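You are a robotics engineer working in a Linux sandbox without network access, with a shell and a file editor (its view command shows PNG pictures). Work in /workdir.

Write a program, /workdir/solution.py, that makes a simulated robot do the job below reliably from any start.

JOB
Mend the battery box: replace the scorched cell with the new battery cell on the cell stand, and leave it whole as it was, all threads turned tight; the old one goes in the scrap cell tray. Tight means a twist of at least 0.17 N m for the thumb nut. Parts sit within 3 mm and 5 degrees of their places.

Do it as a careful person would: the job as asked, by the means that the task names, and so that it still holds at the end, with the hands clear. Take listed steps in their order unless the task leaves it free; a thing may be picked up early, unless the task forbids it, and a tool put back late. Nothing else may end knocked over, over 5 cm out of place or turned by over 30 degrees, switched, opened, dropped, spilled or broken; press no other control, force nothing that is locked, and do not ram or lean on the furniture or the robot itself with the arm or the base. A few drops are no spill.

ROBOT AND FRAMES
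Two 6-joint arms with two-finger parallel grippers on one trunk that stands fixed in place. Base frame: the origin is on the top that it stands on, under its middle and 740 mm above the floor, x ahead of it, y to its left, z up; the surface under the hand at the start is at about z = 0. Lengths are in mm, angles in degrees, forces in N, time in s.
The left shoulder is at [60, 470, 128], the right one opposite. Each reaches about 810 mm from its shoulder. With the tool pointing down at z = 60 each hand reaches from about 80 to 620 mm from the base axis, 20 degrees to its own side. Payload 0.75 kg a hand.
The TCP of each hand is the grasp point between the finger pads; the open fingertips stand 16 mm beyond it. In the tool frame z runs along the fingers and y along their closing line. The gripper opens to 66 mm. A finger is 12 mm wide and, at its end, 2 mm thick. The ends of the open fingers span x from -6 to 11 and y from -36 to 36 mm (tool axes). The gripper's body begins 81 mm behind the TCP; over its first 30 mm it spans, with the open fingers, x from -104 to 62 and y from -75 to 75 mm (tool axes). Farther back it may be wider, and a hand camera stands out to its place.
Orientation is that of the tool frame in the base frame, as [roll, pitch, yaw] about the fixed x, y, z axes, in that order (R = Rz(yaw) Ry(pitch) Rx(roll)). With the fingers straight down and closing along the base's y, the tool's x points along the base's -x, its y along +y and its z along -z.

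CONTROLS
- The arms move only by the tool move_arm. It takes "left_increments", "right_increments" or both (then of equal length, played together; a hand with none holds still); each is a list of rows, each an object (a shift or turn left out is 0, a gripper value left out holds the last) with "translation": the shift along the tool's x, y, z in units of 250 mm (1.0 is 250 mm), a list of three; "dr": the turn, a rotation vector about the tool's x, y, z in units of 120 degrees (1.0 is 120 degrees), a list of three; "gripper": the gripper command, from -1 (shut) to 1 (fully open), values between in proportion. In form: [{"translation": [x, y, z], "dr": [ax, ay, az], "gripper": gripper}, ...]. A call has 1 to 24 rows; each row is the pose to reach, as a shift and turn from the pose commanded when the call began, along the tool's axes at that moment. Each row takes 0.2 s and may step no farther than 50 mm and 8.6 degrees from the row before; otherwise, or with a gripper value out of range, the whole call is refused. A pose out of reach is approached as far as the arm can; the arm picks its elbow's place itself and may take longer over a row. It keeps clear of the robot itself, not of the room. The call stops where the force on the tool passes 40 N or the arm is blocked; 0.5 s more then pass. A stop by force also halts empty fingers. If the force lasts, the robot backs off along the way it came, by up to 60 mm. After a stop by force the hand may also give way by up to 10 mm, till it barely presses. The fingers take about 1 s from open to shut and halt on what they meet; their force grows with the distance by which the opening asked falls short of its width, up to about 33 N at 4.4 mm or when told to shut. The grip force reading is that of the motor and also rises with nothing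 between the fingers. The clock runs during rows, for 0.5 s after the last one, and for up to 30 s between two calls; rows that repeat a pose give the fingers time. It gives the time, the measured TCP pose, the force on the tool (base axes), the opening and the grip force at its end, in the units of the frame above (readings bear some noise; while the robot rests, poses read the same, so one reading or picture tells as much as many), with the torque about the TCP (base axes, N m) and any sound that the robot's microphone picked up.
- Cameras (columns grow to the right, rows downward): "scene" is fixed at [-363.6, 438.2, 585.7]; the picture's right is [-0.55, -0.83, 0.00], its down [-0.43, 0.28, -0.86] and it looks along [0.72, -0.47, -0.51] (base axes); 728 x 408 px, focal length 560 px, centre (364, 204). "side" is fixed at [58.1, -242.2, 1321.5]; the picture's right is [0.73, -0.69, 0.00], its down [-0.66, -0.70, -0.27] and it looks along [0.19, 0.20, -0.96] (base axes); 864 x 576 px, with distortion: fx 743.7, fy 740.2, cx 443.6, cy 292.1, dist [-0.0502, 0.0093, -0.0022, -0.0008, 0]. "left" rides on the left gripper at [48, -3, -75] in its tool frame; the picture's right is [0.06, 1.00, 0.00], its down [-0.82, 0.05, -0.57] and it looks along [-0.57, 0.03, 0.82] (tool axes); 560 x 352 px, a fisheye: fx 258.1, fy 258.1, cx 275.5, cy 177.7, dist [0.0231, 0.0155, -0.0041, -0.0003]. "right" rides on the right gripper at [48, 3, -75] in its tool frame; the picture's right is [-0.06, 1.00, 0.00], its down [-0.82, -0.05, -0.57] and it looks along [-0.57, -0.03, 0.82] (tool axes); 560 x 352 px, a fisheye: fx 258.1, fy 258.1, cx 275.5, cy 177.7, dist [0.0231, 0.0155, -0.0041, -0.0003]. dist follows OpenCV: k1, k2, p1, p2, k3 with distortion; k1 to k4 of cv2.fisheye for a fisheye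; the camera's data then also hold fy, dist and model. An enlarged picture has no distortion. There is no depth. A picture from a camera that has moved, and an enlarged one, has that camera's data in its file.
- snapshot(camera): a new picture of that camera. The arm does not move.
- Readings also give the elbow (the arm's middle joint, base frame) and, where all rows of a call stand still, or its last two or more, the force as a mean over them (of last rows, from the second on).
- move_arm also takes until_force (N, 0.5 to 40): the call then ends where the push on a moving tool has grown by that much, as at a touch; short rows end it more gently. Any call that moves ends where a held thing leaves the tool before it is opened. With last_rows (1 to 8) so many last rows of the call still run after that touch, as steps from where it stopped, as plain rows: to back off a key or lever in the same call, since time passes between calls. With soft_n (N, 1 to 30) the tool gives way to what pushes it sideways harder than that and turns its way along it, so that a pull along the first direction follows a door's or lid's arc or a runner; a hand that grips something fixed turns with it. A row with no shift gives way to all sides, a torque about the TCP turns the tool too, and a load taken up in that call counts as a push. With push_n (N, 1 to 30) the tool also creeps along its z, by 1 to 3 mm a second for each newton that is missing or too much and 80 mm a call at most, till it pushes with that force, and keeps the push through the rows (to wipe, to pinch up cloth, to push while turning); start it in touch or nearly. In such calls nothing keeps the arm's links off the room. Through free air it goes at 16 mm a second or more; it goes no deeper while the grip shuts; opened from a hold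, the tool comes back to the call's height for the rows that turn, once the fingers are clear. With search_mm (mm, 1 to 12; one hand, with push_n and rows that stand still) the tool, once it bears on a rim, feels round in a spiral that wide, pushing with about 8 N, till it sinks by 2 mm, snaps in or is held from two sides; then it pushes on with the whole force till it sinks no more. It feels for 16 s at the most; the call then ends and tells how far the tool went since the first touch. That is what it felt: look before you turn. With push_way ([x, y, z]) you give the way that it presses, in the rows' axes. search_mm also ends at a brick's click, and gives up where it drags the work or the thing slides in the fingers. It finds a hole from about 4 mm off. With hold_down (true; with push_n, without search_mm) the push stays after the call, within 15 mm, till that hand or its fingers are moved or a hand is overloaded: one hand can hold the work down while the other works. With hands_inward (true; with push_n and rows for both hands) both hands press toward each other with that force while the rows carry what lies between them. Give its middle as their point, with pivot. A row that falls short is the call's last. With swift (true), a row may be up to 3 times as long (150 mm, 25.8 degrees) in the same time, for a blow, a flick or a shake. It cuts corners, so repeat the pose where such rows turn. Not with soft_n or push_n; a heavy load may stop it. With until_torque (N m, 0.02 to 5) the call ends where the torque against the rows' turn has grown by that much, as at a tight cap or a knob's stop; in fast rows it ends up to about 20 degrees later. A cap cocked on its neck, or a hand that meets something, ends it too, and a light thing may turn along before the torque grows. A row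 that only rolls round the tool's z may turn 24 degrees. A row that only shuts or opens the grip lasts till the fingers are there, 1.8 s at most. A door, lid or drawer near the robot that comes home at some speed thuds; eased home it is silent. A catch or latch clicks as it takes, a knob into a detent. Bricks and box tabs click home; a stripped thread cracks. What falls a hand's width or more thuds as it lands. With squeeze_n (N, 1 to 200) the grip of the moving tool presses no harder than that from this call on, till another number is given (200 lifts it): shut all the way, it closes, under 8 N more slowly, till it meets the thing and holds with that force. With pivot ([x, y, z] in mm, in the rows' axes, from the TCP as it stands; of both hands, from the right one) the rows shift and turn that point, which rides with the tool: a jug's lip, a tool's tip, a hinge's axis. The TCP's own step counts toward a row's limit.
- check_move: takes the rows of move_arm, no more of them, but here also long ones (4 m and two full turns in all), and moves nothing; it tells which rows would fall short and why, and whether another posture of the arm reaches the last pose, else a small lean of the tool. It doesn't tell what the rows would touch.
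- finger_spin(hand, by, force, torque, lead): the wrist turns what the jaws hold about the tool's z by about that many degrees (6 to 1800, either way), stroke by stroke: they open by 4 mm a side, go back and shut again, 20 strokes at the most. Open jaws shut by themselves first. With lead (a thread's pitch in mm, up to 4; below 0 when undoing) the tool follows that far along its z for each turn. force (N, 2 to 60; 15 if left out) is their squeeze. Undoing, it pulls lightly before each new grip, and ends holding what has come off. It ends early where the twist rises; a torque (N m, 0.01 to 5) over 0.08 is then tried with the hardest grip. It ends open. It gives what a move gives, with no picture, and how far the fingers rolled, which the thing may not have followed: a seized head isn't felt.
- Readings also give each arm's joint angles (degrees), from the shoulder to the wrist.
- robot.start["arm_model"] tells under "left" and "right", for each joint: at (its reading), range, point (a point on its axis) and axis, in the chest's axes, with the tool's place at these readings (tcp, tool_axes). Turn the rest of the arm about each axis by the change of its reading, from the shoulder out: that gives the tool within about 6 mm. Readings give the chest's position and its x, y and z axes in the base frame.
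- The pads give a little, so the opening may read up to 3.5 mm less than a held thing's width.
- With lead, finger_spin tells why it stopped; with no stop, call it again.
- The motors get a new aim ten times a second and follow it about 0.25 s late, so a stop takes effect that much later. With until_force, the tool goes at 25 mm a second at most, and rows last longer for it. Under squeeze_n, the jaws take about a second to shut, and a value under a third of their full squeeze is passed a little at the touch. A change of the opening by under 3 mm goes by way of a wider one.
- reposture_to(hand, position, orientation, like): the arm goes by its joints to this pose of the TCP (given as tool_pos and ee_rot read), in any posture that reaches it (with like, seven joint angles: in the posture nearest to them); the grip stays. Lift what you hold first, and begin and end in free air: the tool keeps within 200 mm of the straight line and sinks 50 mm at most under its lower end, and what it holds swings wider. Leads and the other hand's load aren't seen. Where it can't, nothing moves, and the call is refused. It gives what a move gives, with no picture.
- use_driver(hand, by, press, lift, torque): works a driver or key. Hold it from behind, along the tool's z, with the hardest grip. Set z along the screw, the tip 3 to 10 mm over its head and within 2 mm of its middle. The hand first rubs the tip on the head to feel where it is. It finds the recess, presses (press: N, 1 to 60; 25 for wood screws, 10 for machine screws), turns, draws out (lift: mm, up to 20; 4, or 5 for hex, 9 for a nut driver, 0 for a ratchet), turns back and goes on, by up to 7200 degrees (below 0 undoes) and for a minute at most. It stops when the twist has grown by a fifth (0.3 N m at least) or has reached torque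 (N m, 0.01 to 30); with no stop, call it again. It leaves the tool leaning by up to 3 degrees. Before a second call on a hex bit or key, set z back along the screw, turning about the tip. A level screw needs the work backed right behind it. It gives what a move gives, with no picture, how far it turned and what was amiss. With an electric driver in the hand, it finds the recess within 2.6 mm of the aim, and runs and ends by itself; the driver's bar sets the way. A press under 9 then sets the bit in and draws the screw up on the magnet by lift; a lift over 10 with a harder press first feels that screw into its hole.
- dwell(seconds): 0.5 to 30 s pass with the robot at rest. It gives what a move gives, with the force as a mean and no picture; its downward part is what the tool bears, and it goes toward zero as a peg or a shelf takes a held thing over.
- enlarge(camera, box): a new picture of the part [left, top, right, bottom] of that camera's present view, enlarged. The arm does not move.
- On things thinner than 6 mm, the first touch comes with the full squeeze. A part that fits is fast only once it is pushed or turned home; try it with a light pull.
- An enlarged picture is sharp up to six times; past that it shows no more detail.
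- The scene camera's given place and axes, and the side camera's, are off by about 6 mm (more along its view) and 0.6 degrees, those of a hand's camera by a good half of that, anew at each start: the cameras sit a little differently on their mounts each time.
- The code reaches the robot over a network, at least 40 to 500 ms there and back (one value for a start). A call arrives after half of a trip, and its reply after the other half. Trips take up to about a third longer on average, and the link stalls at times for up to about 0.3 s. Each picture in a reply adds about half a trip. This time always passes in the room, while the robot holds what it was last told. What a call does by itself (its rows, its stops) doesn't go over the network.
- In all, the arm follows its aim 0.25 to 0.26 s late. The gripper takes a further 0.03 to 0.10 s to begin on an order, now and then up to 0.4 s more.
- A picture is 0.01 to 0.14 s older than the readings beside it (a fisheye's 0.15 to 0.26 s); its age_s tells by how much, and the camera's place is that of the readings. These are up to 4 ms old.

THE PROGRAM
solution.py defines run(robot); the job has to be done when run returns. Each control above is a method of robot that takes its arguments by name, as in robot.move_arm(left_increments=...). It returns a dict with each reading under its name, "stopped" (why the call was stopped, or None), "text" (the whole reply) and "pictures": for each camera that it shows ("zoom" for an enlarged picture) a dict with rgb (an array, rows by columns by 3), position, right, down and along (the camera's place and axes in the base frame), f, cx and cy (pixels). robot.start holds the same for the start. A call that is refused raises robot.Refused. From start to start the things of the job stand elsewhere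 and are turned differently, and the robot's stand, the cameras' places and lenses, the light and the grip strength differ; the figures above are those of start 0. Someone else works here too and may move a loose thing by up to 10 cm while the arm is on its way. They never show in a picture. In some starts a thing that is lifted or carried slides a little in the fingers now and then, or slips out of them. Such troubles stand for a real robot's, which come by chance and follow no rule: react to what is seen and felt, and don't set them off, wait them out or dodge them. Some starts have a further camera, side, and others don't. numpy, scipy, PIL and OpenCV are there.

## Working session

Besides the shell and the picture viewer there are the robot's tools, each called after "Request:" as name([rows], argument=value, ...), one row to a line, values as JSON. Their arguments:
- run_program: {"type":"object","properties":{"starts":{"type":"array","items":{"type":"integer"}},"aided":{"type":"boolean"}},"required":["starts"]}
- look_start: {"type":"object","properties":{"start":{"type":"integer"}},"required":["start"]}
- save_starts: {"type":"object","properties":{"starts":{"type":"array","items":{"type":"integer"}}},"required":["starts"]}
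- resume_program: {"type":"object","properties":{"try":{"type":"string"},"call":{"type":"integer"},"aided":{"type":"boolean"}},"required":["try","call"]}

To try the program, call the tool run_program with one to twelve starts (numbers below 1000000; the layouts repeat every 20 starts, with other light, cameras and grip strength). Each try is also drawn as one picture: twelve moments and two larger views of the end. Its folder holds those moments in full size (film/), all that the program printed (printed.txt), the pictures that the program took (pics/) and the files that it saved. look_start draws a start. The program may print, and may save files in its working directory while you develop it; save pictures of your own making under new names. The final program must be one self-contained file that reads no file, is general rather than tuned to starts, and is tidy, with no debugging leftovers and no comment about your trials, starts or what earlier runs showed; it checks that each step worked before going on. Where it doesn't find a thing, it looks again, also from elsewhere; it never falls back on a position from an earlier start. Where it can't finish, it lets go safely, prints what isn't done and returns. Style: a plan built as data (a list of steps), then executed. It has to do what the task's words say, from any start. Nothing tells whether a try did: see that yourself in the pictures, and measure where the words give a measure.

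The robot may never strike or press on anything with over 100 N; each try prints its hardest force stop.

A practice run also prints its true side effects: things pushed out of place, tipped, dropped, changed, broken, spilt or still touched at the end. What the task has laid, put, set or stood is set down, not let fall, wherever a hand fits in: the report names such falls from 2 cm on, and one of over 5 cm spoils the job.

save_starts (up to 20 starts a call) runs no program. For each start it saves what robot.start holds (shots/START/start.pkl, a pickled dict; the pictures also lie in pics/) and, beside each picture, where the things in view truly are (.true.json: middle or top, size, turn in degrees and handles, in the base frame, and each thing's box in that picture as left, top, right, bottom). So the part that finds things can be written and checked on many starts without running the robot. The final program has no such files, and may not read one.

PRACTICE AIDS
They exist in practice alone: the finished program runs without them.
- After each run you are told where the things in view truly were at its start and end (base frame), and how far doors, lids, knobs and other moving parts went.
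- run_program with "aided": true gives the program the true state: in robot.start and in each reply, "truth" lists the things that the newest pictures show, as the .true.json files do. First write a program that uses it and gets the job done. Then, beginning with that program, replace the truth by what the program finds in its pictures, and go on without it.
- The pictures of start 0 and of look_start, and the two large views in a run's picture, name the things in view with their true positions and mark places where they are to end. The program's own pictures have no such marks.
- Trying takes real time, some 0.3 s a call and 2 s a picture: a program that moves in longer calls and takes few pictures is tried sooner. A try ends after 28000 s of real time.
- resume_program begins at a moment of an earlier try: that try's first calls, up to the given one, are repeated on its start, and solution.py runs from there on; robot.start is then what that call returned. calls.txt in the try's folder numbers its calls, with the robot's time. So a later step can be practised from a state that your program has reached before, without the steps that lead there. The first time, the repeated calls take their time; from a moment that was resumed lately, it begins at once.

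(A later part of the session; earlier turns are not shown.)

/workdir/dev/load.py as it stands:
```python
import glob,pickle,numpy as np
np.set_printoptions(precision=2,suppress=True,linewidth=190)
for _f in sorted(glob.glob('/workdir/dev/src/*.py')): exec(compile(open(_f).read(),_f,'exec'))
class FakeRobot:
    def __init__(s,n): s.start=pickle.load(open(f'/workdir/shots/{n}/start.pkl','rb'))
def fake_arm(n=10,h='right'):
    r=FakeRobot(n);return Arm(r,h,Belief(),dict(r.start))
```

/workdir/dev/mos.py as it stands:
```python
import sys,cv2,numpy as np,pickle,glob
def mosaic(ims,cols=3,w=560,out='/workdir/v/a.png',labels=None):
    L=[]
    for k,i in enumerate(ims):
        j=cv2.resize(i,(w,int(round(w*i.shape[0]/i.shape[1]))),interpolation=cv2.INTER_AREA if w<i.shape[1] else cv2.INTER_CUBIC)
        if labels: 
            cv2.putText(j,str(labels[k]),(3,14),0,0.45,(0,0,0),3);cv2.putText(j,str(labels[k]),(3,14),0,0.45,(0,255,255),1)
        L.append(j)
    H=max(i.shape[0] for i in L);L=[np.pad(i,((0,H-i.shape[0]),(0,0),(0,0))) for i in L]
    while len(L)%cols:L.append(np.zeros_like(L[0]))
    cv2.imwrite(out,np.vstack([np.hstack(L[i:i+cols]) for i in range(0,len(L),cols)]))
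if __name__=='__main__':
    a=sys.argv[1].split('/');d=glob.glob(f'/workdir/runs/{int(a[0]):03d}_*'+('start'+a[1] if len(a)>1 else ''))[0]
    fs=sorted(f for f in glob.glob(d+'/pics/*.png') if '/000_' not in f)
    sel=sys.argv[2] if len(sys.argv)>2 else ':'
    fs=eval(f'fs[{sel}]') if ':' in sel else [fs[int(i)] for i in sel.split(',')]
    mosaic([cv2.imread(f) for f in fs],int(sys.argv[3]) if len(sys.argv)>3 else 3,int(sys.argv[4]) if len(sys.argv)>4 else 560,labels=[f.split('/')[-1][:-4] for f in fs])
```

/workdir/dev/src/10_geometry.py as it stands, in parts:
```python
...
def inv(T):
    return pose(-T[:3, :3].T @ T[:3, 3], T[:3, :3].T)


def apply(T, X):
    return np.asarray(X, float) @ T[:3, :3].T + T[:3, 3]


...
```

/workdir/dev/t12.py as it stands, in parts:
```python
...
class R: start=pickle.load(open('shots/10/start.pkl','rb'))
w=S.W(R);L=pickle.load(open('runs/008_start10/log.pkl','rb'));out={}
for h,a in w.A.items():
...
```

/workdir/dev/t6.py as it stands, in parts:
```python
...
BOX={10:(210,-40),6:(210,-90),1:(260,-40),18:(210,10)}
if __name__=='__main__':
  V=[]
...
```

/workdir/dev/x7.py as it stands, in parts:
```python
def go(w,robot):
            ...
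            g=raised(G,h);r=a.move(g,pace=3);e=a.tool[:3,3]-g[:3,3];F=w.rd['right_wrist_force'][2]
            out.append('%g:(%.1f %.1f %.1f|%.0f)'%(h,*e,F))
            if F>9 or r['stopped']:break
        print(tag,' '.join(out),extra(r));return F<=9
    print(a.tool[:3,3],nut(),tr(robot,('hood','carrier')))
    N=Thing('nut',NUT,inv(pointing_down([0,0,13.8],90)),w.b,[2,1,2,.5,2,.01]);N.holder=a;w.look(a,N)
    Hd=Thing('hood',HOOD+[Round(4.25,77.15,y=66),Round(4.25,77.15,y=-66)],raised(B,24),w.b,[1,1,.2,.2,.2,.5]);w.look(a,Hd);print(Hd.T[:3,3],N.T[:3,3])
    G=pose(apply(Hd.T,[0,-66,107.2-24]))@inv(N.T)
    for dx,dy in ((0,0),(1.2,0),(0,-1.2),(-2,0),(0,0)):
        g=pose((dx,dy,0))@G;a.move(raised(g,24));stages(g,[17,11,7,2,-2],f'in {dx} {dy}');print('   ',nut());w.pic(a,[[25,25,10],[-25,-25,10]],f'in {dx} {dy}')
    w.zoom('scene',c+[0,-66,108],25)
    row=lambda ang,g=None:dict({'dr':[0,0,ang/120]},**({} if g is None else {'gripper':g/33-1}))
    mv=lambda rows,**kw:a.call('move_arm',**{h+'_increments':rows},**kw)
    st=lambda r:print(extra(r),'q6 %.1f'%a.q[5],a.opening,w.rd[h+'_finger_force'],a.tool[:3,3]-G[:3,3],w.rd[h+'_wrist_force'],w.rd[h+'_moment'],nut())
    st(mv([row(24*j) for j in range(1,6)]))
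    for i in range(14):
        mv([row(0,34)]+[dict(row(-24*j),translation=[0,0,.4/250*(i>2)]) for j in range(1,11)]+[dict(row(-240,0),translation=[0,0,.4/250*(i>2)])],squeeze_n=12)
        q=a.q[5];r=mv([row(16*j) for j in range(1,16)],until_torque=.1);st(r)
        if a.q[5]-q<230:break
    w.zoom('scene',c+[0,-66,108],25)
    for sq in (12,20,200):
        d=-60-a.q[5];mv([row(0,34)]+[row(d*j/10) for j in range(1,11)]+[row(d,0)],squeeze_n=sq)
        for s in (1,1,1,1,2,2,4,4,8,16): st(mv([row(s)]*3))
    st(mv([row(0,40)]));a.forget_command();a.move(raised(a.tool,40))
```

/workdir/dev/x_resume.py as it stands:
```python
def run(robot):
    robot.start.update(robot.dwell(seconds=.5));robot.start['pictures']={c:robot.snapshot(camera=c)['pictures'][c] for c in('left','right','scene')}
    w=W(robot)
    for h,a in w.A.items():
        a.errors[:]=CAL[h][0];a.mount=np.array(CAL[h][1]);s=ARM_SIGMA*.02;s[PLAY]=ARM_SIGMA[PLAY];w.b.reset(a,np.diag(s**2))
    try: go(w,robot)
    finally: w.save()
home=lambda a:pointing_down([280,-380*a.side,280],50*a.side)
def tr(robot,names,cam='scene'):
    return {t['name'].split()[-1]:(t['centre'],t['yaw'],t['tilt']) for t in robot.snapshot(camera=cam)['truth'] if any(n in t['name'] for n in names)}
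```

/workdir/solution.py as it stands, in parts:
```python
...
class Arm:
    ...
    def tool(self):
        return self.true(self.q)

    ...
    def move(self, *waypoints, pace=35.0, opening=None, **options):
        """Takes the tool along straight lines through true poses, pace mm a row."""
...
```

```bash
cd /workdir; sed "s/'centre': //; s/'foot_top_z': //; s/\.0,/,/g; s/'//g" runs/015_start10/printed.txt | head -42
```

```text
[ 209.71 -107.02  150.95] [{[210, -106, 139.0], yaw: -94, tilt: 0, [131, 146.0]}] {hood: ([210, -41, 63.0], -90, 0), carrier: ([210, -41, 60.0], -90, 0)}
0 right nut sup 0.69 81 [ 0.1   0.97 -6.31  0.12 -0.26 -0.  ] [2.   1.   2.   0.5  2.   0.01] 0.16s
1 right hood sup 0.85 284 [-0.18 -0.71 -0.13 -0.03  0.09  0.08] [1.4  1.44 1.04 0.27 0.25 0.52] 0.08s
[209.99 -40.38  24.01] [-0.95 -0.1  20.07]
in 0 0 17:(0.4 0.1 2.7|3) 11:(0.7 1.0 -0.8|1) 7:(0.3 -0.3 0.3|-1) 2:(0.2 -0.2 -0.8|3) -2:(0.2 -0.0 1.6|11) ([t: 135.7], None)
    [{[210, -107, 114.0], yaw: -94, tilt: 0, [107, 122.0]}]
in 1.2 0 17:(0.4 0.3 -0.5|4) 11:(0.6 0.5 1.0|7) 7:(0.8 0.8 4.9|14) ([t: 141.2], None)
    [{[212, -106, 127.0], yaw: -95, tilt: 0, [119, 134.0]}]
in 0 -1.2 17:(0.7 -0.4 -1.4|3) 11:(-0.1 0.3 -0.3|4) 7:(-0.4 0.5 1.2|9) 2:(-0.4 0.8 6.0|16) ([t: 147.8], None)
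    [{[210, -107, 123.0], yaw: -95, tilt: 3, [115, 131.0]}]
in -2 0 17:(-0.2 0.8 -2.7|3) 11:(-0.3 0.5 0.8|3) 7:(-0.0 0.9 4.5|15) ([t: 153.2], None)
    [{[208, -105, 126.0], yaw: -95, tilt: 5, [118, 135.0]}]
in 0 0 17:(-0.8 -0.4 -1.5|4) 11:(-0.6 -0.8 0.6|11) ([t: 157.5], None)
    [{[209, -107, 127.0], yaw: -95, tilt: 5, [118, 135.0]}]
([t: 160.1], None) q6 94.2 22.7 32.9 [ 5.4  -1.99 11.85] [3.4, -1.8, 8.8] [-0.06, -0.08, 0.14] [{[216, -110, 127.0], yaw: 144, tilt: 4, [118, 135.0]}]
([t: 170.0, heard: thud], None) q6 94.8 0.0 14.5 [ 0.4  -1.58  6.38] [-1.6, -4.8, -0.4] [0.11, 0.02, 0.12] [{[35, -207, 8.0], yaw: 9, tilt: 180, [0, 15.0]}]
([t: 183.4], None) q6 94.8 0.0 13.3 [-0.1  -0.66  5.93] [-1.3, -2.2, 0.7] [0, -0.04, 0.12] [{[35, -207, 8.0], yaw: 9, tilt: 180, [0, 15.0]}]
([t: 195.5], None) q6 94.4 0.0 18.1 [-1.15 -1.7   4.72] [-1.8, -4, -0.8] [0.06, -0.06, 0.15] [{[35, -207, 8.0], yaw: 9, tilt: 180, [0, 15.0]}]
([t: 207.0], None) q6 94.5 0.0 19.8 [-0.4  -0.71  4.65] [-0.1, 1.6, 2.3] [-0.07, 0, 0.1] [{[35, -207, 8.0], yaw: 9, tilt: 180, [0, 15.0]}]
([t: 219.9], None) q6 95.0 0.0 18.8 [-0.66 -1.15  4.88] [-1, -3, -0.6] [0.14, 0.07, 0.08] [{[35, -207, 8.0], yaw: 9, tilt: 180, [0, 15.0]}]
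([t: 232.6], None) q6 94.7 0.0 19.9 [-1.24 -0.91  3.72] [-0.6, -0.6, 0.5] [-0.02, 0.08, 0.14] [{[35, -207, 8.0], yaw: 9, tilt: 180, [0, 15.0]}]
([t: 245.3], None) q6 94.7 0.0 19.4 [-1.39 -1.44  3.36] [-1.1, -2.7, -0.5] [0.07, -0.05, 0.14] [{[35, -207, 8.0], yaw: 9, tilt: 180, [0, 15.0]}]
([t: 257.8], None) q6 94.7 0.0 19.7 [-0.68 -1.14  3.28] [0.2, 1.1, 1.7] [0.02, 0.06, 0.11] [{[35, -207, 8.0], yaw: 9, tilt: 180, [0, 15.0]}]
([t: 270.2], None) q6 94.5 0.0 19.4 [-0.39 -1.1   2.69] [0.6, 1.8, 0.0] [0.04, 0.05, 0.1] [{[35, -207, 8.0], yaw: 9, tilt: 180, [0, 15.0]}]
([t: 282.7], None) q6 94.3 0.0 12.0 [-0.54 -0.82  2.2 ] [0.7, 3.6, 1.5] [-0.07, 0.05, 0.11] [{[35, -207, 8.0], yaw: 9, tilt: 180, [0, 15.0]}]
([t: 295.8], None) q6 94.5 0.0 17.0 [-1.4  -2.44  2.59] [-3, -7.2, -1.5] [0.09, -0.05, 0.1] [{[35, -207, 8.0], yaw: 9, tilt: 180, [0, 15.0]}]
([t: 308.4], None) q6 94.8 0.0 0.1 [-1.29 -1.2   1.55] [-0.3, -2.1, -0.8] [0.12, 0, 0.1] [{[35, -207, 8.0], yaw: 9, tilt: 180, [0, 15.0]}]
([t: 320.7], None) q6 94.8 0.0 19.5 [-1.19 -1.37  1.09] [-0.4, -2.2, 0.4] [-0.07, 0, 0.13] [{[35, -207, 8.0], yaw: 9, tilt: 180, [0, 15.0]}]
([t: 333.4], None) q6 94.9 0.0 12.3 [-0.29 -0.9   1.21] [0.3, 0.6, -0.6] [0.07, -0.06, 0.14] [{[35, -207, 8.0], yaw: 9, tilt: 180, [0, 15.0]}]
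([t: 341.2], None) q6 -58.9 0.0 19.7 [-0.2  -2.05  1.3 ] [-0.4, -0.2, -0.6] [0.1, 0.03, 0.1] [{[35, -207, 8.0], yaw: 9, tilt: 180, [0, 15.0]}]
([t: 342.8], None) q6 -58.0 0.0 19.7 [-0.43 -2.46  1.23] [-1.1, -4.1, -0.7] [0.1, 0.03, 0.13] [{[35, -207, 8.0], yaw: 9, tilt: 180, [0, 15.0]}]
([t: 344.4], None) q6 -57.1 0.0 19.4 [-0.03 -0.81  1.36] [0.9, 2.1, 0.5] [-0.09, 0, 0.19] [{[35, -207, 8.0], yaw: 9, tilt: 180, [0, 15.0]}]
([t: 346.0], None) q6 -56.0 0.0 19.4 [ 0.27 -1.    1.27] [0.9, 1.1, 1.0] [-0.04, 0.09, 0.12] [{[35, -207, 8.0], yaw: 9, tilt: 180, [0, 15.0]}]
([t: 347.6], None) q6 -54.1 0.0 19.4 [ 0.46 -1.12  1.24] [1.4, 0, 1.6] [0.05, 0.07, 0.08] [{[35, -207, 8.0], yaw: 9, tilt: 180, [0, 15.0]}]
([t: 349.2], None) q6 -51.9 0.0 19.6 [ 0.36 -1.01  1.16] [0.6, 1.3, 2.0] [-0.02, 0.07, 0.11] [{[35, -207, 8.0], yaw: 9, tilt: 180, [0, 15.0]}]
([t: 350.8], None) q6 -48.0 0.0 19.5 [ 0.51 -1.25  1.06] [-0.1, -0.1, 0.1] [0.05, 0, 0.09] [{[35, -207, 8.0], yaw: 9, tilt: 180, [0, 15.0]}]
([t: 352.4], None) q6 -43.9 0.0 19.7 [ 0.52 -1.47  1.03] [2.6, 1.9, 0.9] [0.03, -0.03, 0.13] [{[35, -207, 8.0], yaw: 9, tilt: 180, [0, 15.0]}]
([t: 354.1], None) q6 -36.0 0.0 19.2 [ 0.32 -1.57  0.96] [0, 0.7, 0.5] [0.03, -0.08, 0.15] [{[35, -207, 8.0], yaw: 9, tilt: 180, [0, 15.0]}]
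([t: 355.7], None) q6 -20.1 0.0 18.8 [ 0.03 -1.84  0.66] [-2.1, -1.6, -0.3] [0, -0.08, 0.13] [{[35, -207, 8.0], yaw: 9, tilt: 180, [0, 15.0]}]
([t: 362.2], None) q6 -59.1 0.0 20.4 [ 0.39 -1.35  1.26] [-0.3, -0.5, -0.5] [-0.11, -0.02, 0.14] [{[35, -207, 8.0], yaw: 9, tilt: 180, [0, 15.0]}]
([t: 363.9], None) q6 -57.7 0.0 20.0 [ 0.22 -2.34  1.56] [-0.7, -2.4, -0.4] [0.07, 0.02, 0.11] [{[35, -207, 8.0], yaw: 9, tilt: 180, [0, 15.0]}]
([t: 365.4], None) q6 -56.9 0.0 20.2 [-0.17 -1.37  1.58] [-0.1, 0.3, -0.3] [0.01, -0.11, 0.12] [{[35, -207, 8.0], yaw: 9, tilt: 180, [0, 15.0]}]
```

```bash
cd /workdir && ls runs/015_start10/pics | grep zoom | grep png | tr '\n' ' '; python3 - <<'EOF'
import sys,glob,cv2
sys.path.insert(0,'dev')
from mos import mosaic
fs=sorted(glob.glob('runs/015_start10/pics/*zoom*.png'))
f8=sorted(glob.glob('runs/008_start10/pics/*zoom*.png'))
L=[fs[i] for i in (0,1,2,3,7)]+[f8[-5],f8[-2],f8[-1]]
mosaic([cv2.imread(f) for f in L],4,480)
EOF
```

```text
095_zoom.png 096_zoom.png 105_zoom.png 111_zoom.png 119_zoom.png 126_zoom.png 131_zoom.png 133_zoom.png 190_zoom.png 
```

View /workdir/v/a.png

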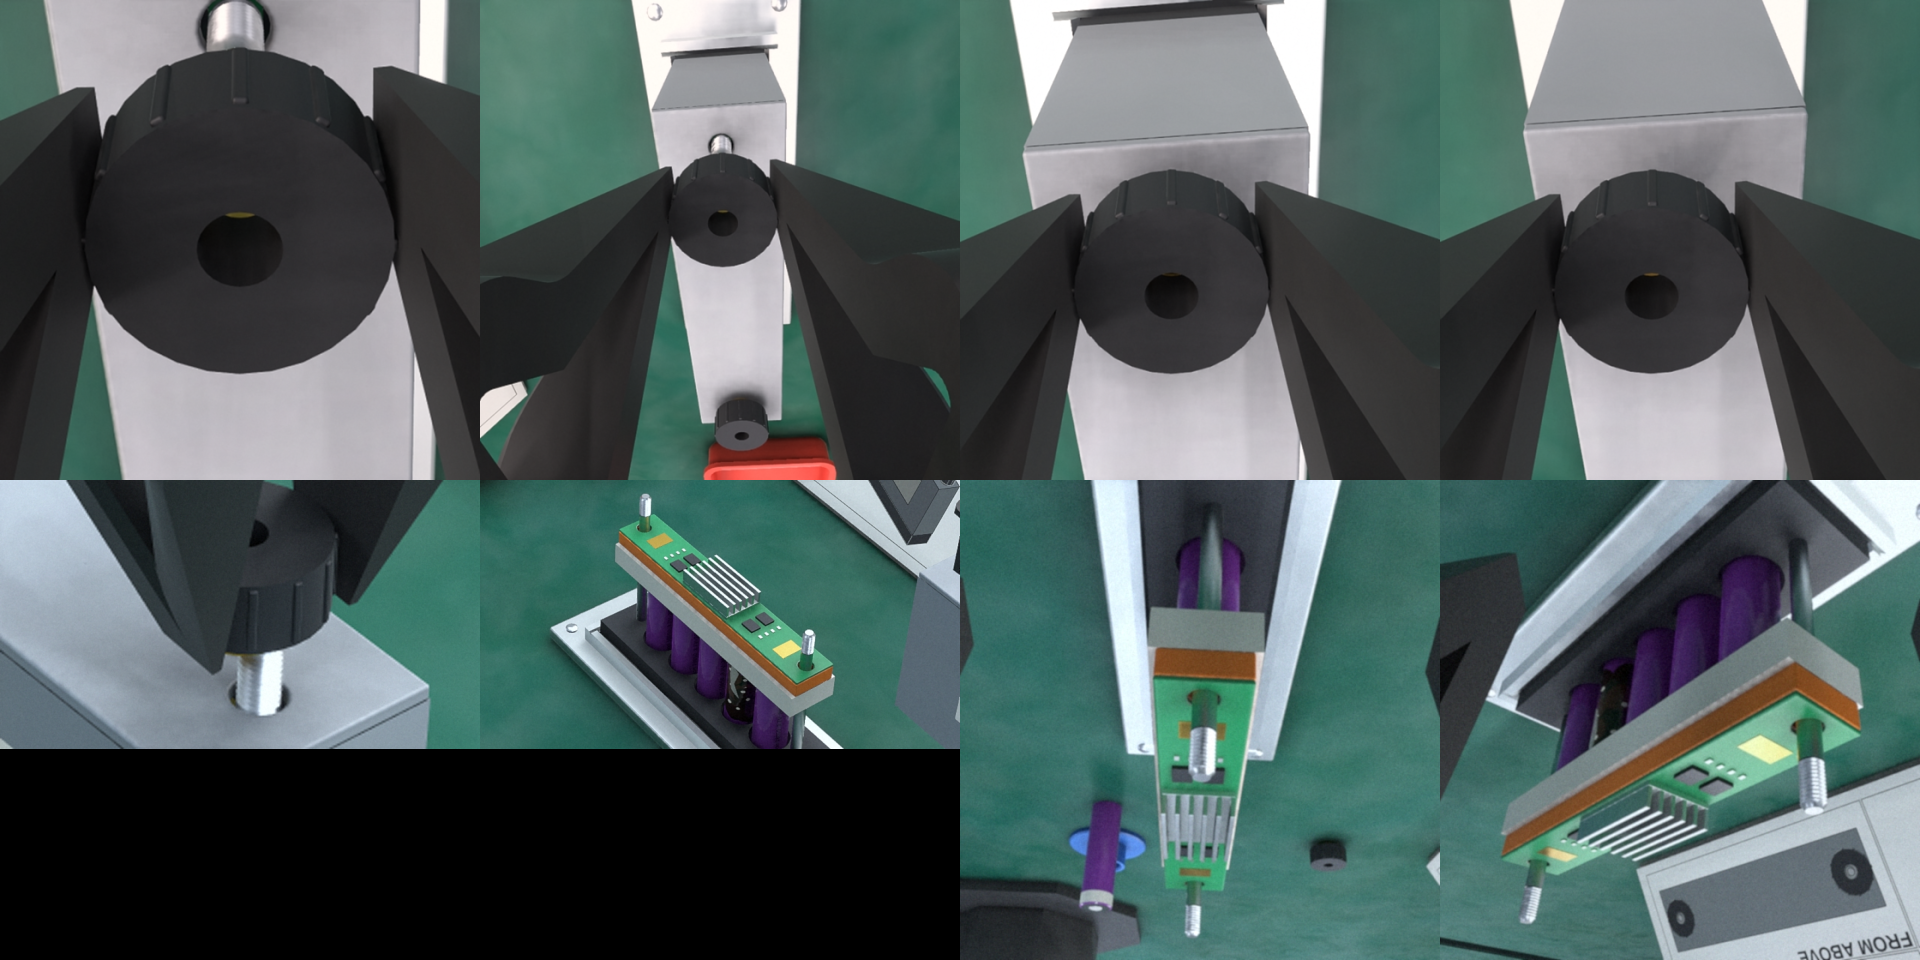

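```bash
cd /workdir
python3 - <<'EOF'
s=open('dev/x7.py').read()
s=s.replace("((0,0),(1.2,0),(0,-1.2),(-2,0),(0,0))","((3,0),(-2.2,0),(0,-1.6),(1.2,0),(0,0))")
s=s.replace("f'in {dx} {dy}')\n    w.zoom","f'in {dx} {dy}')\n        if a.tool[2,3]-G[2,3]<1.2:break\n    w.zoom")
s=s.replace("st(mv([row(24*j) for j in range(1,6)]))","a.move(G);st(mv([row(24*j) for j in range(1,6)]))")
s=s.replace("r=mv([row(16*j) for j in range(1,16)],until_torque=.1)","r=mv([row(24*j) for j in range(1,11)],**({'until_torque':.1} if i>4 else {}))")
open('dev/x7.py','w').write(s)
EOF
cat dev/src/*.py dev/x_common.py dev/cal10.py dev/x_resume.py dev/x7.py > solution.py
```

```text
(no output)
```

Request:
resume_program(try="008_start10", call=68, aided=true)

```text
start 10: the program ran to its end; ended at 294 s after 128 calls; force stops 0; side effects: none; picture: runs/016_start10/film.png
truly, at the start (base frame, mm): battery cell middle [155.0, -224.0, 33.0], turned 30.0 degrees; battery hood middle [210.0, -40.0, 63.0], turned -90.0 degrees; thumb nut middle [210.0, 26.0, 109.0], turned -90.0 degrees; thumb nut middle [210.0, -106.0, 109.0], turned -90.0 degrees; scrap cell tray top [190.0, 290.0, 3.0], turned -90.0 degrees; battery box leaflet middle [477.0, -81.0, 133.0], turned -92.0 degrees; cell carrier middle [210.0, -40.0, 60.0], turned -90.0 degrees; cell stand middle [150.0, -280.0, 9.0], turned -90.0 degrees; scrap cell tray middle [190.0, 290.0, 15.0], turned -90.0 degrees
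truly, at the end (base frame, mm): battery cell middle [155.0, -224.0, 33.0], turned 30.0 degrees; battery hood middle [210.0, -40.0, 63.0], turned -90.0 degrees; thumb nut middle [210.0, 26.0, 109.0], turned -90.0 degrees; thumb nut middle [209.0, -106.0, 109.0], turned -137.0 degrees; scrap cell tray top [190.0, 290.0, 3.0], turned -90.0 degrees; cell carrier middle [210.0, -40.0, 60.0], turned -90.0 degrees; cell stand middle [150.0, -280.0, 9.0], turned -90.0 degrees; battery box leaflet middle [477.0, -81.0, 133.0], turned -92.0 degrees; scrap cell tray middle [190.0, 290.0, 15.0], turned -90.0 degrees; steel weight middle [-65.0, 160.0, 10.0], turned -92.0 degrees
foot_top_z': [101.0, 116.0]}]
(['t: 268.6'], None) q6 -36.0 22.5 19.1 [-1.72  1.12 -3.79] [-0.6, -3.6, -4.5] [0.23, -0.19, 0.36] [{'centre': [208.0, -106.0, 109.0], 'yaw': -121.0, 'tilt': 1, 'foot_top_z': [101.0, 116.0]}]
(['t: 270.2'], None) q6 -19.9 22.7 19.1 [-0.86 -0.69 -3.58] [0.8, -2.7, 0.4] [0.08, -0.08, 0.23] [{'centre': [209.0, -106.0, 109.0], 'yaw': -123.0, 'tilt': 0, 'foot_top_z': [101.0, 116.0]}]
(['t: 275.7'], None) q6 -59.3 22.5 32.7 [-1.7   0.55 -4.01] [1.0, 1.1, 1.7] [-0.08, 0.01, 0.2] [{'centre': [207.0, -106.0, 109.0], 'yaw': -123.0, 'tilt': 1, 'foot_top_z': [101.0, 117.0]}]
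(['t: 277.3'], None) q6 -58.3 22.5 33.3 [-1.8   0.53 -3.88] [0.6, -1.4, 0.4] [0.11, 0.12, 0.42] [{'centre': [207.0, -106.0, 109.0], 'yaw': -124.0, 'tilt': 1, 'foot_top_z': [101.0, 117.0]}]
(['t: 279.0'], None) q6 -57.5 22.5 33.0 [-1.77  0.58 -4.01] [1.6, -0.1, 0.1] [0.04, -0.03, 0.41] [{'centre': [207.0, -106.0, 109.0], 'yaw': -125.0, 'tilt': 1, 'foot_top_z': [101.0, 117.0]}]
(['t: 280.6'], None) q6 -56.6 22.5 32.7 [-1.8   0.53 -3.88] [2.6, 3.0, 1.7] [0.02, -0.04, 0.46] [{'centre': [207.0, -106.0, 109.0], 'yaw': -126.0, 'tilt': 1, 'foot_top_z': [101.0, 117.0]}]
(['t: 282.2'], None) q6 -54.7 22.5 33.5 [-1.75  0.63 -3.9 ] [1.4, -1.1, 0.1] [0.13, -0.02, 0.48] [{'centre': [207.0, -106.0, 109.0], 'yaw': -128.0, 'tilt': 1, 'foot_top_z': [101.0, 117.0]}]
(['t: 283.8'], None) q6 -52.6 22.5 33.1 [-1.83  0.64 -3.91] [0.9, -0.4, -0.2] [0.05, -0.09, 0.48] [{'centre': [208.0, -106.0, 109.0], 'yaw': -130.0, 'tilt': 1, 'foot_top_z': [101.0, 117.0]}]
(['t: 285.5'], None) q6 -48.6 22.7 33.0 [-1.41  0.28 -3.89] [-1.3, -4.5, -0.8] [0.22, 0.01, 0.45] [{'centre': [208.0, -106.0, 109.0], 'yaw': -132.0, 'tilt': 1, 'foot_top_z': [101.0, 117.0]}]
(['t: 287.1'], None) q6 -44.8 22.7 33.3 [-1.21 -0.35 -3.92] [0.3, -1.5, 1.2] [-0.02, -0.01, 0.48] [{'centre': [208.0, -106.0, 109.0], 'yaw': -133.0, 'tilt': 1, 'foot_top_z': [101.0, 117.0]}]
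(['t: 288.7'], None) q6 -36.4 22.1 33.1 [-0.35 -1.61 -3.96] [3.0, 0.4, 1.6] [0.08, 0.18, 0.42] [{'centre': [209.0, -105.0, 109.0], 'yaw': -133.0, 'tilt': 0, 'foot_top_z': [101.0, 116.0]}]
(['t: 290.3'], None) q6 -20.7 21.4 33.0 [-0.44 -3.94 -3.98] [1.7, -0.8, 3.3] [0.03, -0.12, 0.57] [{'centre': [210.0, -105.0, 109.0], 'yaw': -137.0, 'tilt': 0, 'foot_top_z': [101.0, 116.0]}]
(['t: 292.2'], None) q6 -20.4 40.3 0.1 [-1.48 -4.22 -3.84] [-0.9, -0.8, 0.1] [0.03, -0.08, -0.07] [{'centre': [209.0, -106.0, 109.0], 'yaw': -137.0, 'tilt': 0, 'foot_top_z': [101.0, 116.0]}]
```

```bash
cd /workdir; sed "s/'centre': //; s/'foot_top_z': //; s/\.0,/,/g; s/'//g" runs/016_start10/printed.txt | head -48
```

```text
[ 209.71 -107.02  150.95] [{[210, -106, 139.0], yaw: -94, tilt: 0, [131, 146.0]}] {hood: ([210, -41, 63.0], -90, 0), carrier: ([210, -41, 60.0], -90, 0)}
0 right nut sup 0.70 81 [ 0.1   0.97 -6.31  0.12 -0.23  0.  ] [2.   1.   2.   0.5  2.   0.01] 0.22s
1 right hood sup 0.85 284 [-0.18 -0.71 -0.15 -0.03  0.1   0.09] [1.4  1.44 1.04 0.27 0.25 0.52] 0.06s
[209.99 -40.38  24.  ] [-0.95 -0.1  20.07]
in 3 0 17:(0.5 0.3 3.3|4) 11:(0.3 -0.2 -1.2|2) 7:(0.1 -0.4 -0.1|3) 2:(0.2 -0.5 1.5|11) ([t: 134.7], None)
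    [{[213, -107, 118.0], yaw: -94, tilt: 0, [111, 126.0]}]
in -2.2 0 17:(-0.4 -0.2 1.1|3) 11:(0.0 0.2 -1.2|3) 7:(-0.2 0.3 -0.5|1) 2:(-0.7 -0.4 1.4|10) ([t: 141.1], None)
    [{[207, -107, 118.0], yaw: -94, tilt: 0, [111, 126.0]}]
in 0 -1.6 17:(0.0 0.1 0.6|3) 11:(-0.3 -0.8 -0.5|3) 7:(-0.2 1.0 -0.5|4) 2:(-0.1 1.1 -0.4|2) -2:(0.1 1.4 1.7|8) ([t: 149.1], None)
    [{[210, -107, 114.0], yaw: -94, tilt: 0, [107, 122.0]}]
([t: 152.6], None) q6 94.3 22.9 33.0 [-0.45  1.64 -0.54] [-0.3, 0.2, 0.9] [0.02, 0.14, 0.12] [{[211, -107, 114.0], yaw: 146, tilt: 0, [107, 122.0]}]
([t: 160.3], None) q6 95.0 23.2 10.3 [ 0.32  0.96 -1.4 ] [0.9, 0.6, 1.9] [-0.05, 0.06, 0.11] [{[210, -107, 114.0], yaw: -93, tilt: 0, [106, 121.0]}]
([t: 167.8], None) q6 94.6 23.2 10.5 [ 0.13  1.12 -1.83] [1.6, 3.6, -0.2] [-0.01, 0.12, 0.09] [{[210, -106, 113.0], yaw: 27, tilt: 0, [105, 121.0]}]
([t: 175.7], None) q6 94.5 23.4 9.7 [-0.14  1.02 -2.04] [-0.1, -2, 0.3] [0.18, 0.03, 0.13] [{[210, -106, 112.0], yaw: 148, tilt: 0, [105, 120.0]}]
([t: 183.2], None) q6 94.7 23.4 10.0 [ 0.21  1.   -2.38] [-0.6, -0.8, -0.6] [0.17, 0.02, 0.1] [{[210, -107, 112.0], yaw: -91, tilt: 0, [104, 119.0]}]
([t: 190.7], None) q6 94.4 23.4 9.7 [ 0.25  0.9  -3.03] [1, 2.2, 0.4] [0.18, 0.01, 0.13] [{[210, -107, 111.0], yaw: 31, tilt: 0, [103, 118.0]}]
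([t: 199.4], None) q6 94.5 23.4 9.4 [-0.22  1.14 -3.5 ] [-0.9, -0.3, -0.2] [0.02, 0.09, 0.16] [{[210, -107, 110.0], yaw: 152, tilt: 0, [103, 118.0]}]
([t: 208.2], None) q6 94.6 23.2 9.7 [-0.36  1.27 -4.01] [1.9, 4.2, 1.1] [-0.06, -0.01, 0.15] [{[210, -107, 110.0], yaw: -87, tilt: 0, [102, 117.0]}]
([t: 217.0], None) q6 94.7 23.2 9.7 [-0.28  1.27 -4.54] [1.8, 1.3, -0.7] [0.03, 0.04, 0.13] [{[210, -107, 109.0], yaw: 34, tilt: 0, [101, 117.0]}]
([t: 225.9, stopped in row 10 (right hand): the torque grew by the amount asked; the commanded pose is now the measured one], stopped in row 10 (right hand): the torque grew by the amount asked; the commanded pose is now the measured one) q6 64.1 17.3 8.5 [-5.79  1.29 -3.94] [-0.8, -0.7, 2.7] [0.21, -0.08, -0.23] [{[216, -106, 109.0], yaw: -116, tilt: 3, [101, 118.0]}]
([t: 232.8], None) q6 -59.7 23.4 9.6 [-2.83  2.01 -3.7 ] [-1, -3.7, 0.6] [0.23, -0.15, 0.22] [{[208, -107, 109.0], yaw: -116, tilt: 1, [101, 117.0]}]
([t: 234.4], None) q6 -59.4 23.4 9.5 [-2.83  2.01 -3.78] [2.5, 4.2, 0.6] [-0.09, -0.04, 0.24] [{[208, -106, 109.0], yaw: -116, tilt: 1, [101, 117.0]}]
([t: 236.0], None) q6 -58.0 23.4 10.1 [-2.51  2.04 -3.74] [0.5, 1.4, -0.7] [-0.1, -0.05, 0.16] [{[208, -106, 109.0], yaw: -116, tilt: 1, [101, 117.0]}]
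([t: 237.6], None) q6 -57.2 23.4 9.7 [-2.52  2.1  -3.82] [2.2, 3.7, 1.2] [-0.12, -0.01, 0.24] [{[208, -106, 109.0], yaw: -116, tilt: 1, [101, 117.0]}]
([t: 239.7], None) q6 -55.1 23.4 9.4 [-2.36  2.09 -3.88] [2.7, 4.7, 3.1] [-0.12, -0.02, 0.08] [{[208, -106, 109.0], yaw: -116, tilt: 1, [101, 116.0]}]
([t: 241.9], None) q6 -53.0 23.2 9.8 [-2.3   1.9  -3.91] [2.6, 4, 1.3] [-0.1, -0.04, 0.17] [{[208, -106, 109.0], yaw: -116, tilt: 1, [101, 117.0]}]
([t: 244.0], None) q6 -49.1 23.0 10.1 [-2.18  1.71 -3.88] [-0.3, -3, 0.1] [0.19, -0.24, 0.16] [{[208, -106, 109.0], yaw: -116, tilt: 1, [101, 116.0]}]
([t: 246.2], None) q6 -44.9 22.9 9.5 [-1.99  1.95 -3.88] [2.4, 3.2, 1.0] [-0.08, -0.06, 0.12] [{[208, -106, 109.0], yaw: -117, tilt: 1, [101, 116.0]}]
([t: 247.8], None) q6 -37.4 23.0 10.6 [-2.31  2.2  -3.75] [-1.1, -2.5, -0.5] [0.2, -0.15, 0.25] [{[208, -106, 109.0], yaw: -117, tilt: 1, [101, 117.0]}]
([t: 249.3], None) q6 -21.1 23.2 10.6 [-1.87  0.98 -3.53] [0.7, -0.4, -0.4] [0.05, -0.14, 0.24] [{[208, -106, 109.0], yaw: -117, tilt: 1, [101, 117.0]}]
([t: 255.2], None) q6 -59.0 23.0 17.9 [-2.57  2.21 -3.64] [1.6, 3.4, 0.0] [-0.04, 0.13, 0.21] [{[208, -107, 109.0], yaw: -117, tilt: 1, [101, 116.0]}]
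([t: 256.8], None) q6 -58.0 23.0 17.6 [-2.47  2.3  -3.59] [-0.3, -1.9, 0.0] [0.27, -0.09, 0.23] [{[208, -106, 109.0], yaw: -117, tilt: 1, [101, 116.0]}]
([t: 258.4], None) q6 -57.4 23.0 18.2 [-2.11  2.22 -3.73] [4, 8.9, 3.2] [-0.13, -0.04, 0.24] [{[209, -106, 109.0], yaw: -117, tilt: 0, [101, 116.0]}]
([t: 260.0], None) q6 -56.1 23.0 17.4 [-2.11  2.15 -3.74] [1.8, 2.2, -0.1] [0.13, -0.26, 0.25] [{[209, -106, 109.0], yaw: -118, tilt: 0, [101, 116.0]}]
([t: 261.6], None) q6 -54.0 23.0 18.0 [-2.06  1.91 -3.65] [-0.4, -2.4, -0.3] [0.29, -0.14, 0.26] [{[209, -106, 109.0], yaw: -118, tilt: 1, [101, 116.0]}]
([t: 263.3], None) q6 -52.2 23.0 17.5 [-1.48  2.34 -3.81] [3.9, 6.3, 1.1] [-0.14, -0.03, 0.24] [{[209, -106, 109.0], yaw: -118, tilt: 0, [101, 116.0]}]
([t: 265.4], None) q6 -48.0 22.9 20.3 [-1.76  1.67 -3.76] [0.1, -2.3, 0.0] [0.23, -0.26, 0.27] [{[209, -106, 109.0], yaw: -118, tilt: 0, [101, 116.0]}]
([t: 267.0], None) q6 -43.9 22.7 18.9 [-1.78  1.51 -3.78] [3.8, 4.3, 2.5] [-0.12, 0.05, 0.2] [{[208, -106, 109.0], yaw: -118, tilt: 1, [101, 116.0]}]
([t: 268.6], None) q6 -36.0 22.5 19.1 [-1.72  1.12 -3.79] [-0.6, -3.6, -4.5] [0.23, -0.19, 0.36] [{[208, -106, 109.0], yaw: -121, tilt: 1, [101, 116.0]}]
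([t: 270.2], None) q6 -19.9 22.7 19.1 [-0.86 -0.69 -3.58] [0.8, -2.7, 0.4] [0.08, -0.08, 0.23] [{[209, -106, 109.0], yaw: -123, tilt: 0, [101, 116.0]}]
([t: 275.7], None) q6 -59.3 22.5 32.7 [-1.7   0.55 -4.01] [1, 1.1, 1.7] [-0.08, 0.01, 0.2] [{[207, -106, 109.0], yaw: -123, tilt: 1, [101, 117.0]}]
([t: 277.3], None) q6 -58.3 22.5 33.3 [-1.8   0.53 -3.88] [0.6, -1.4, 0.4] [0.11, 0.12, 0.42] [{[207, -106, 109.0], yaw: -124, tilt: 1, [101, 117.0]}]
([t: 279.0], None) q6 -57.5 22.5 33.0 [-1.77  0.58 -4.01] [1.6, -0.1, 0.1] [0.04, -0.03, 0.41] [{[207, -106, 109.0], yaw: -125, tilt: 1, [101, 117.0]}]
([t: 280.6], None) q6 -56.6 22.5 32.7 [-1.8   0.53 -3.88] [2.6, 3, 1.7] [0.02, -0.04, 0.46] [{[207, -106, 109.0], yaw: -126, tilt: 1, [101, 117.0]}]
([t: 282.2], None) q6 -54.7 22.5 33.5 [-1.75  0.63 -3.9 ] [1.4, -1.1, 0.1] [0.13, -0.02, 0.48] [{[207, -106, 109.0], yaw: -128, tilt: 1, [101, 117.0]}]
([t: 283.8], None) q6 -52.6 22.5 33.1 [-1.83  0.64 -3.91] [0.9, -0.4, -0.2] [0.05, -0.09, 0.48] [{[208, -106, 109.0], yaw: -130, tilt: 1, [101, 117.0]}]
([t: 285.5], None) q6 -48.6 22.7 33.0 [-1.41  0.28 -3.89] [-1.3, -4.5, -0.8] [0.22, 0.01, 0.45] [{[208, -106, 109.0], yaw: -132, tilt: 1, [101, 117.0]}]
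([t: 287.1], None) q6 -44.8 22.7 33.3 [-1.21 -0.35 -3.92] [0.3, -1.5, 1.2] [-0.02, -0.01, 0.48] [{[208, -106, 109.0], yaw: -133, tilt: 1, [101, 117.0]}]
```

```bash
cd /workdir
cd dev && cat > ortho.py <<'EOF'
from load import *
def ortho(run,i,c,z,hx=22,hy=80,s=11):
    e=pickle.load(open(glob.glob(f'/workdir/runs/{run:03d}_*')[0]+'/log.pkl','rb'))[i]
    X,Y=np.meshgrid(np.arange(-hx,hx,1/s),np.arange(-hy,hy,1/s),indexing='ij')
    P=apply(inv(e['tool']@e['eye']),np.stack([X+c[0],Y+c[1],0*X+z],-1))
    uv=(e['f']*P[...,:2]/P[...,2:]+e['c']).astype(np.float32)
    im=cv2.remap(e['rgb'][:,:,::-1].copy(),uv[...,0],uv[...,1],cv2.INTER_CUBIC)
    for y in range(-hy,hy,5):
        for x in range(-20,21,5):
            cv2.circle(im,(int((y+hy)*s),int((x+hx)*s)),2 if y%10==0 and x%10==0 else 1,(0,0,255),-1)
        if y%10==0:cv2.putText(im,str(y),(int((y+hy)*s)-10,14),0,.45,(0,255,255),1)
    return im
if __name__=='__main__':
    cv2.imwrite('/workdir/v/a.png',np.vstack([ortho(9,0,(210,-40),89.6,17),ortho(9,0,(210,-40),98,17),ortho(9,5,(210,-40),88,17),ortho(14,4,(210,-40),80,17),ortho(14,14,(210,-40),77,17)]))
EOF
python3 ortho.py
```

```text
(no output)
```

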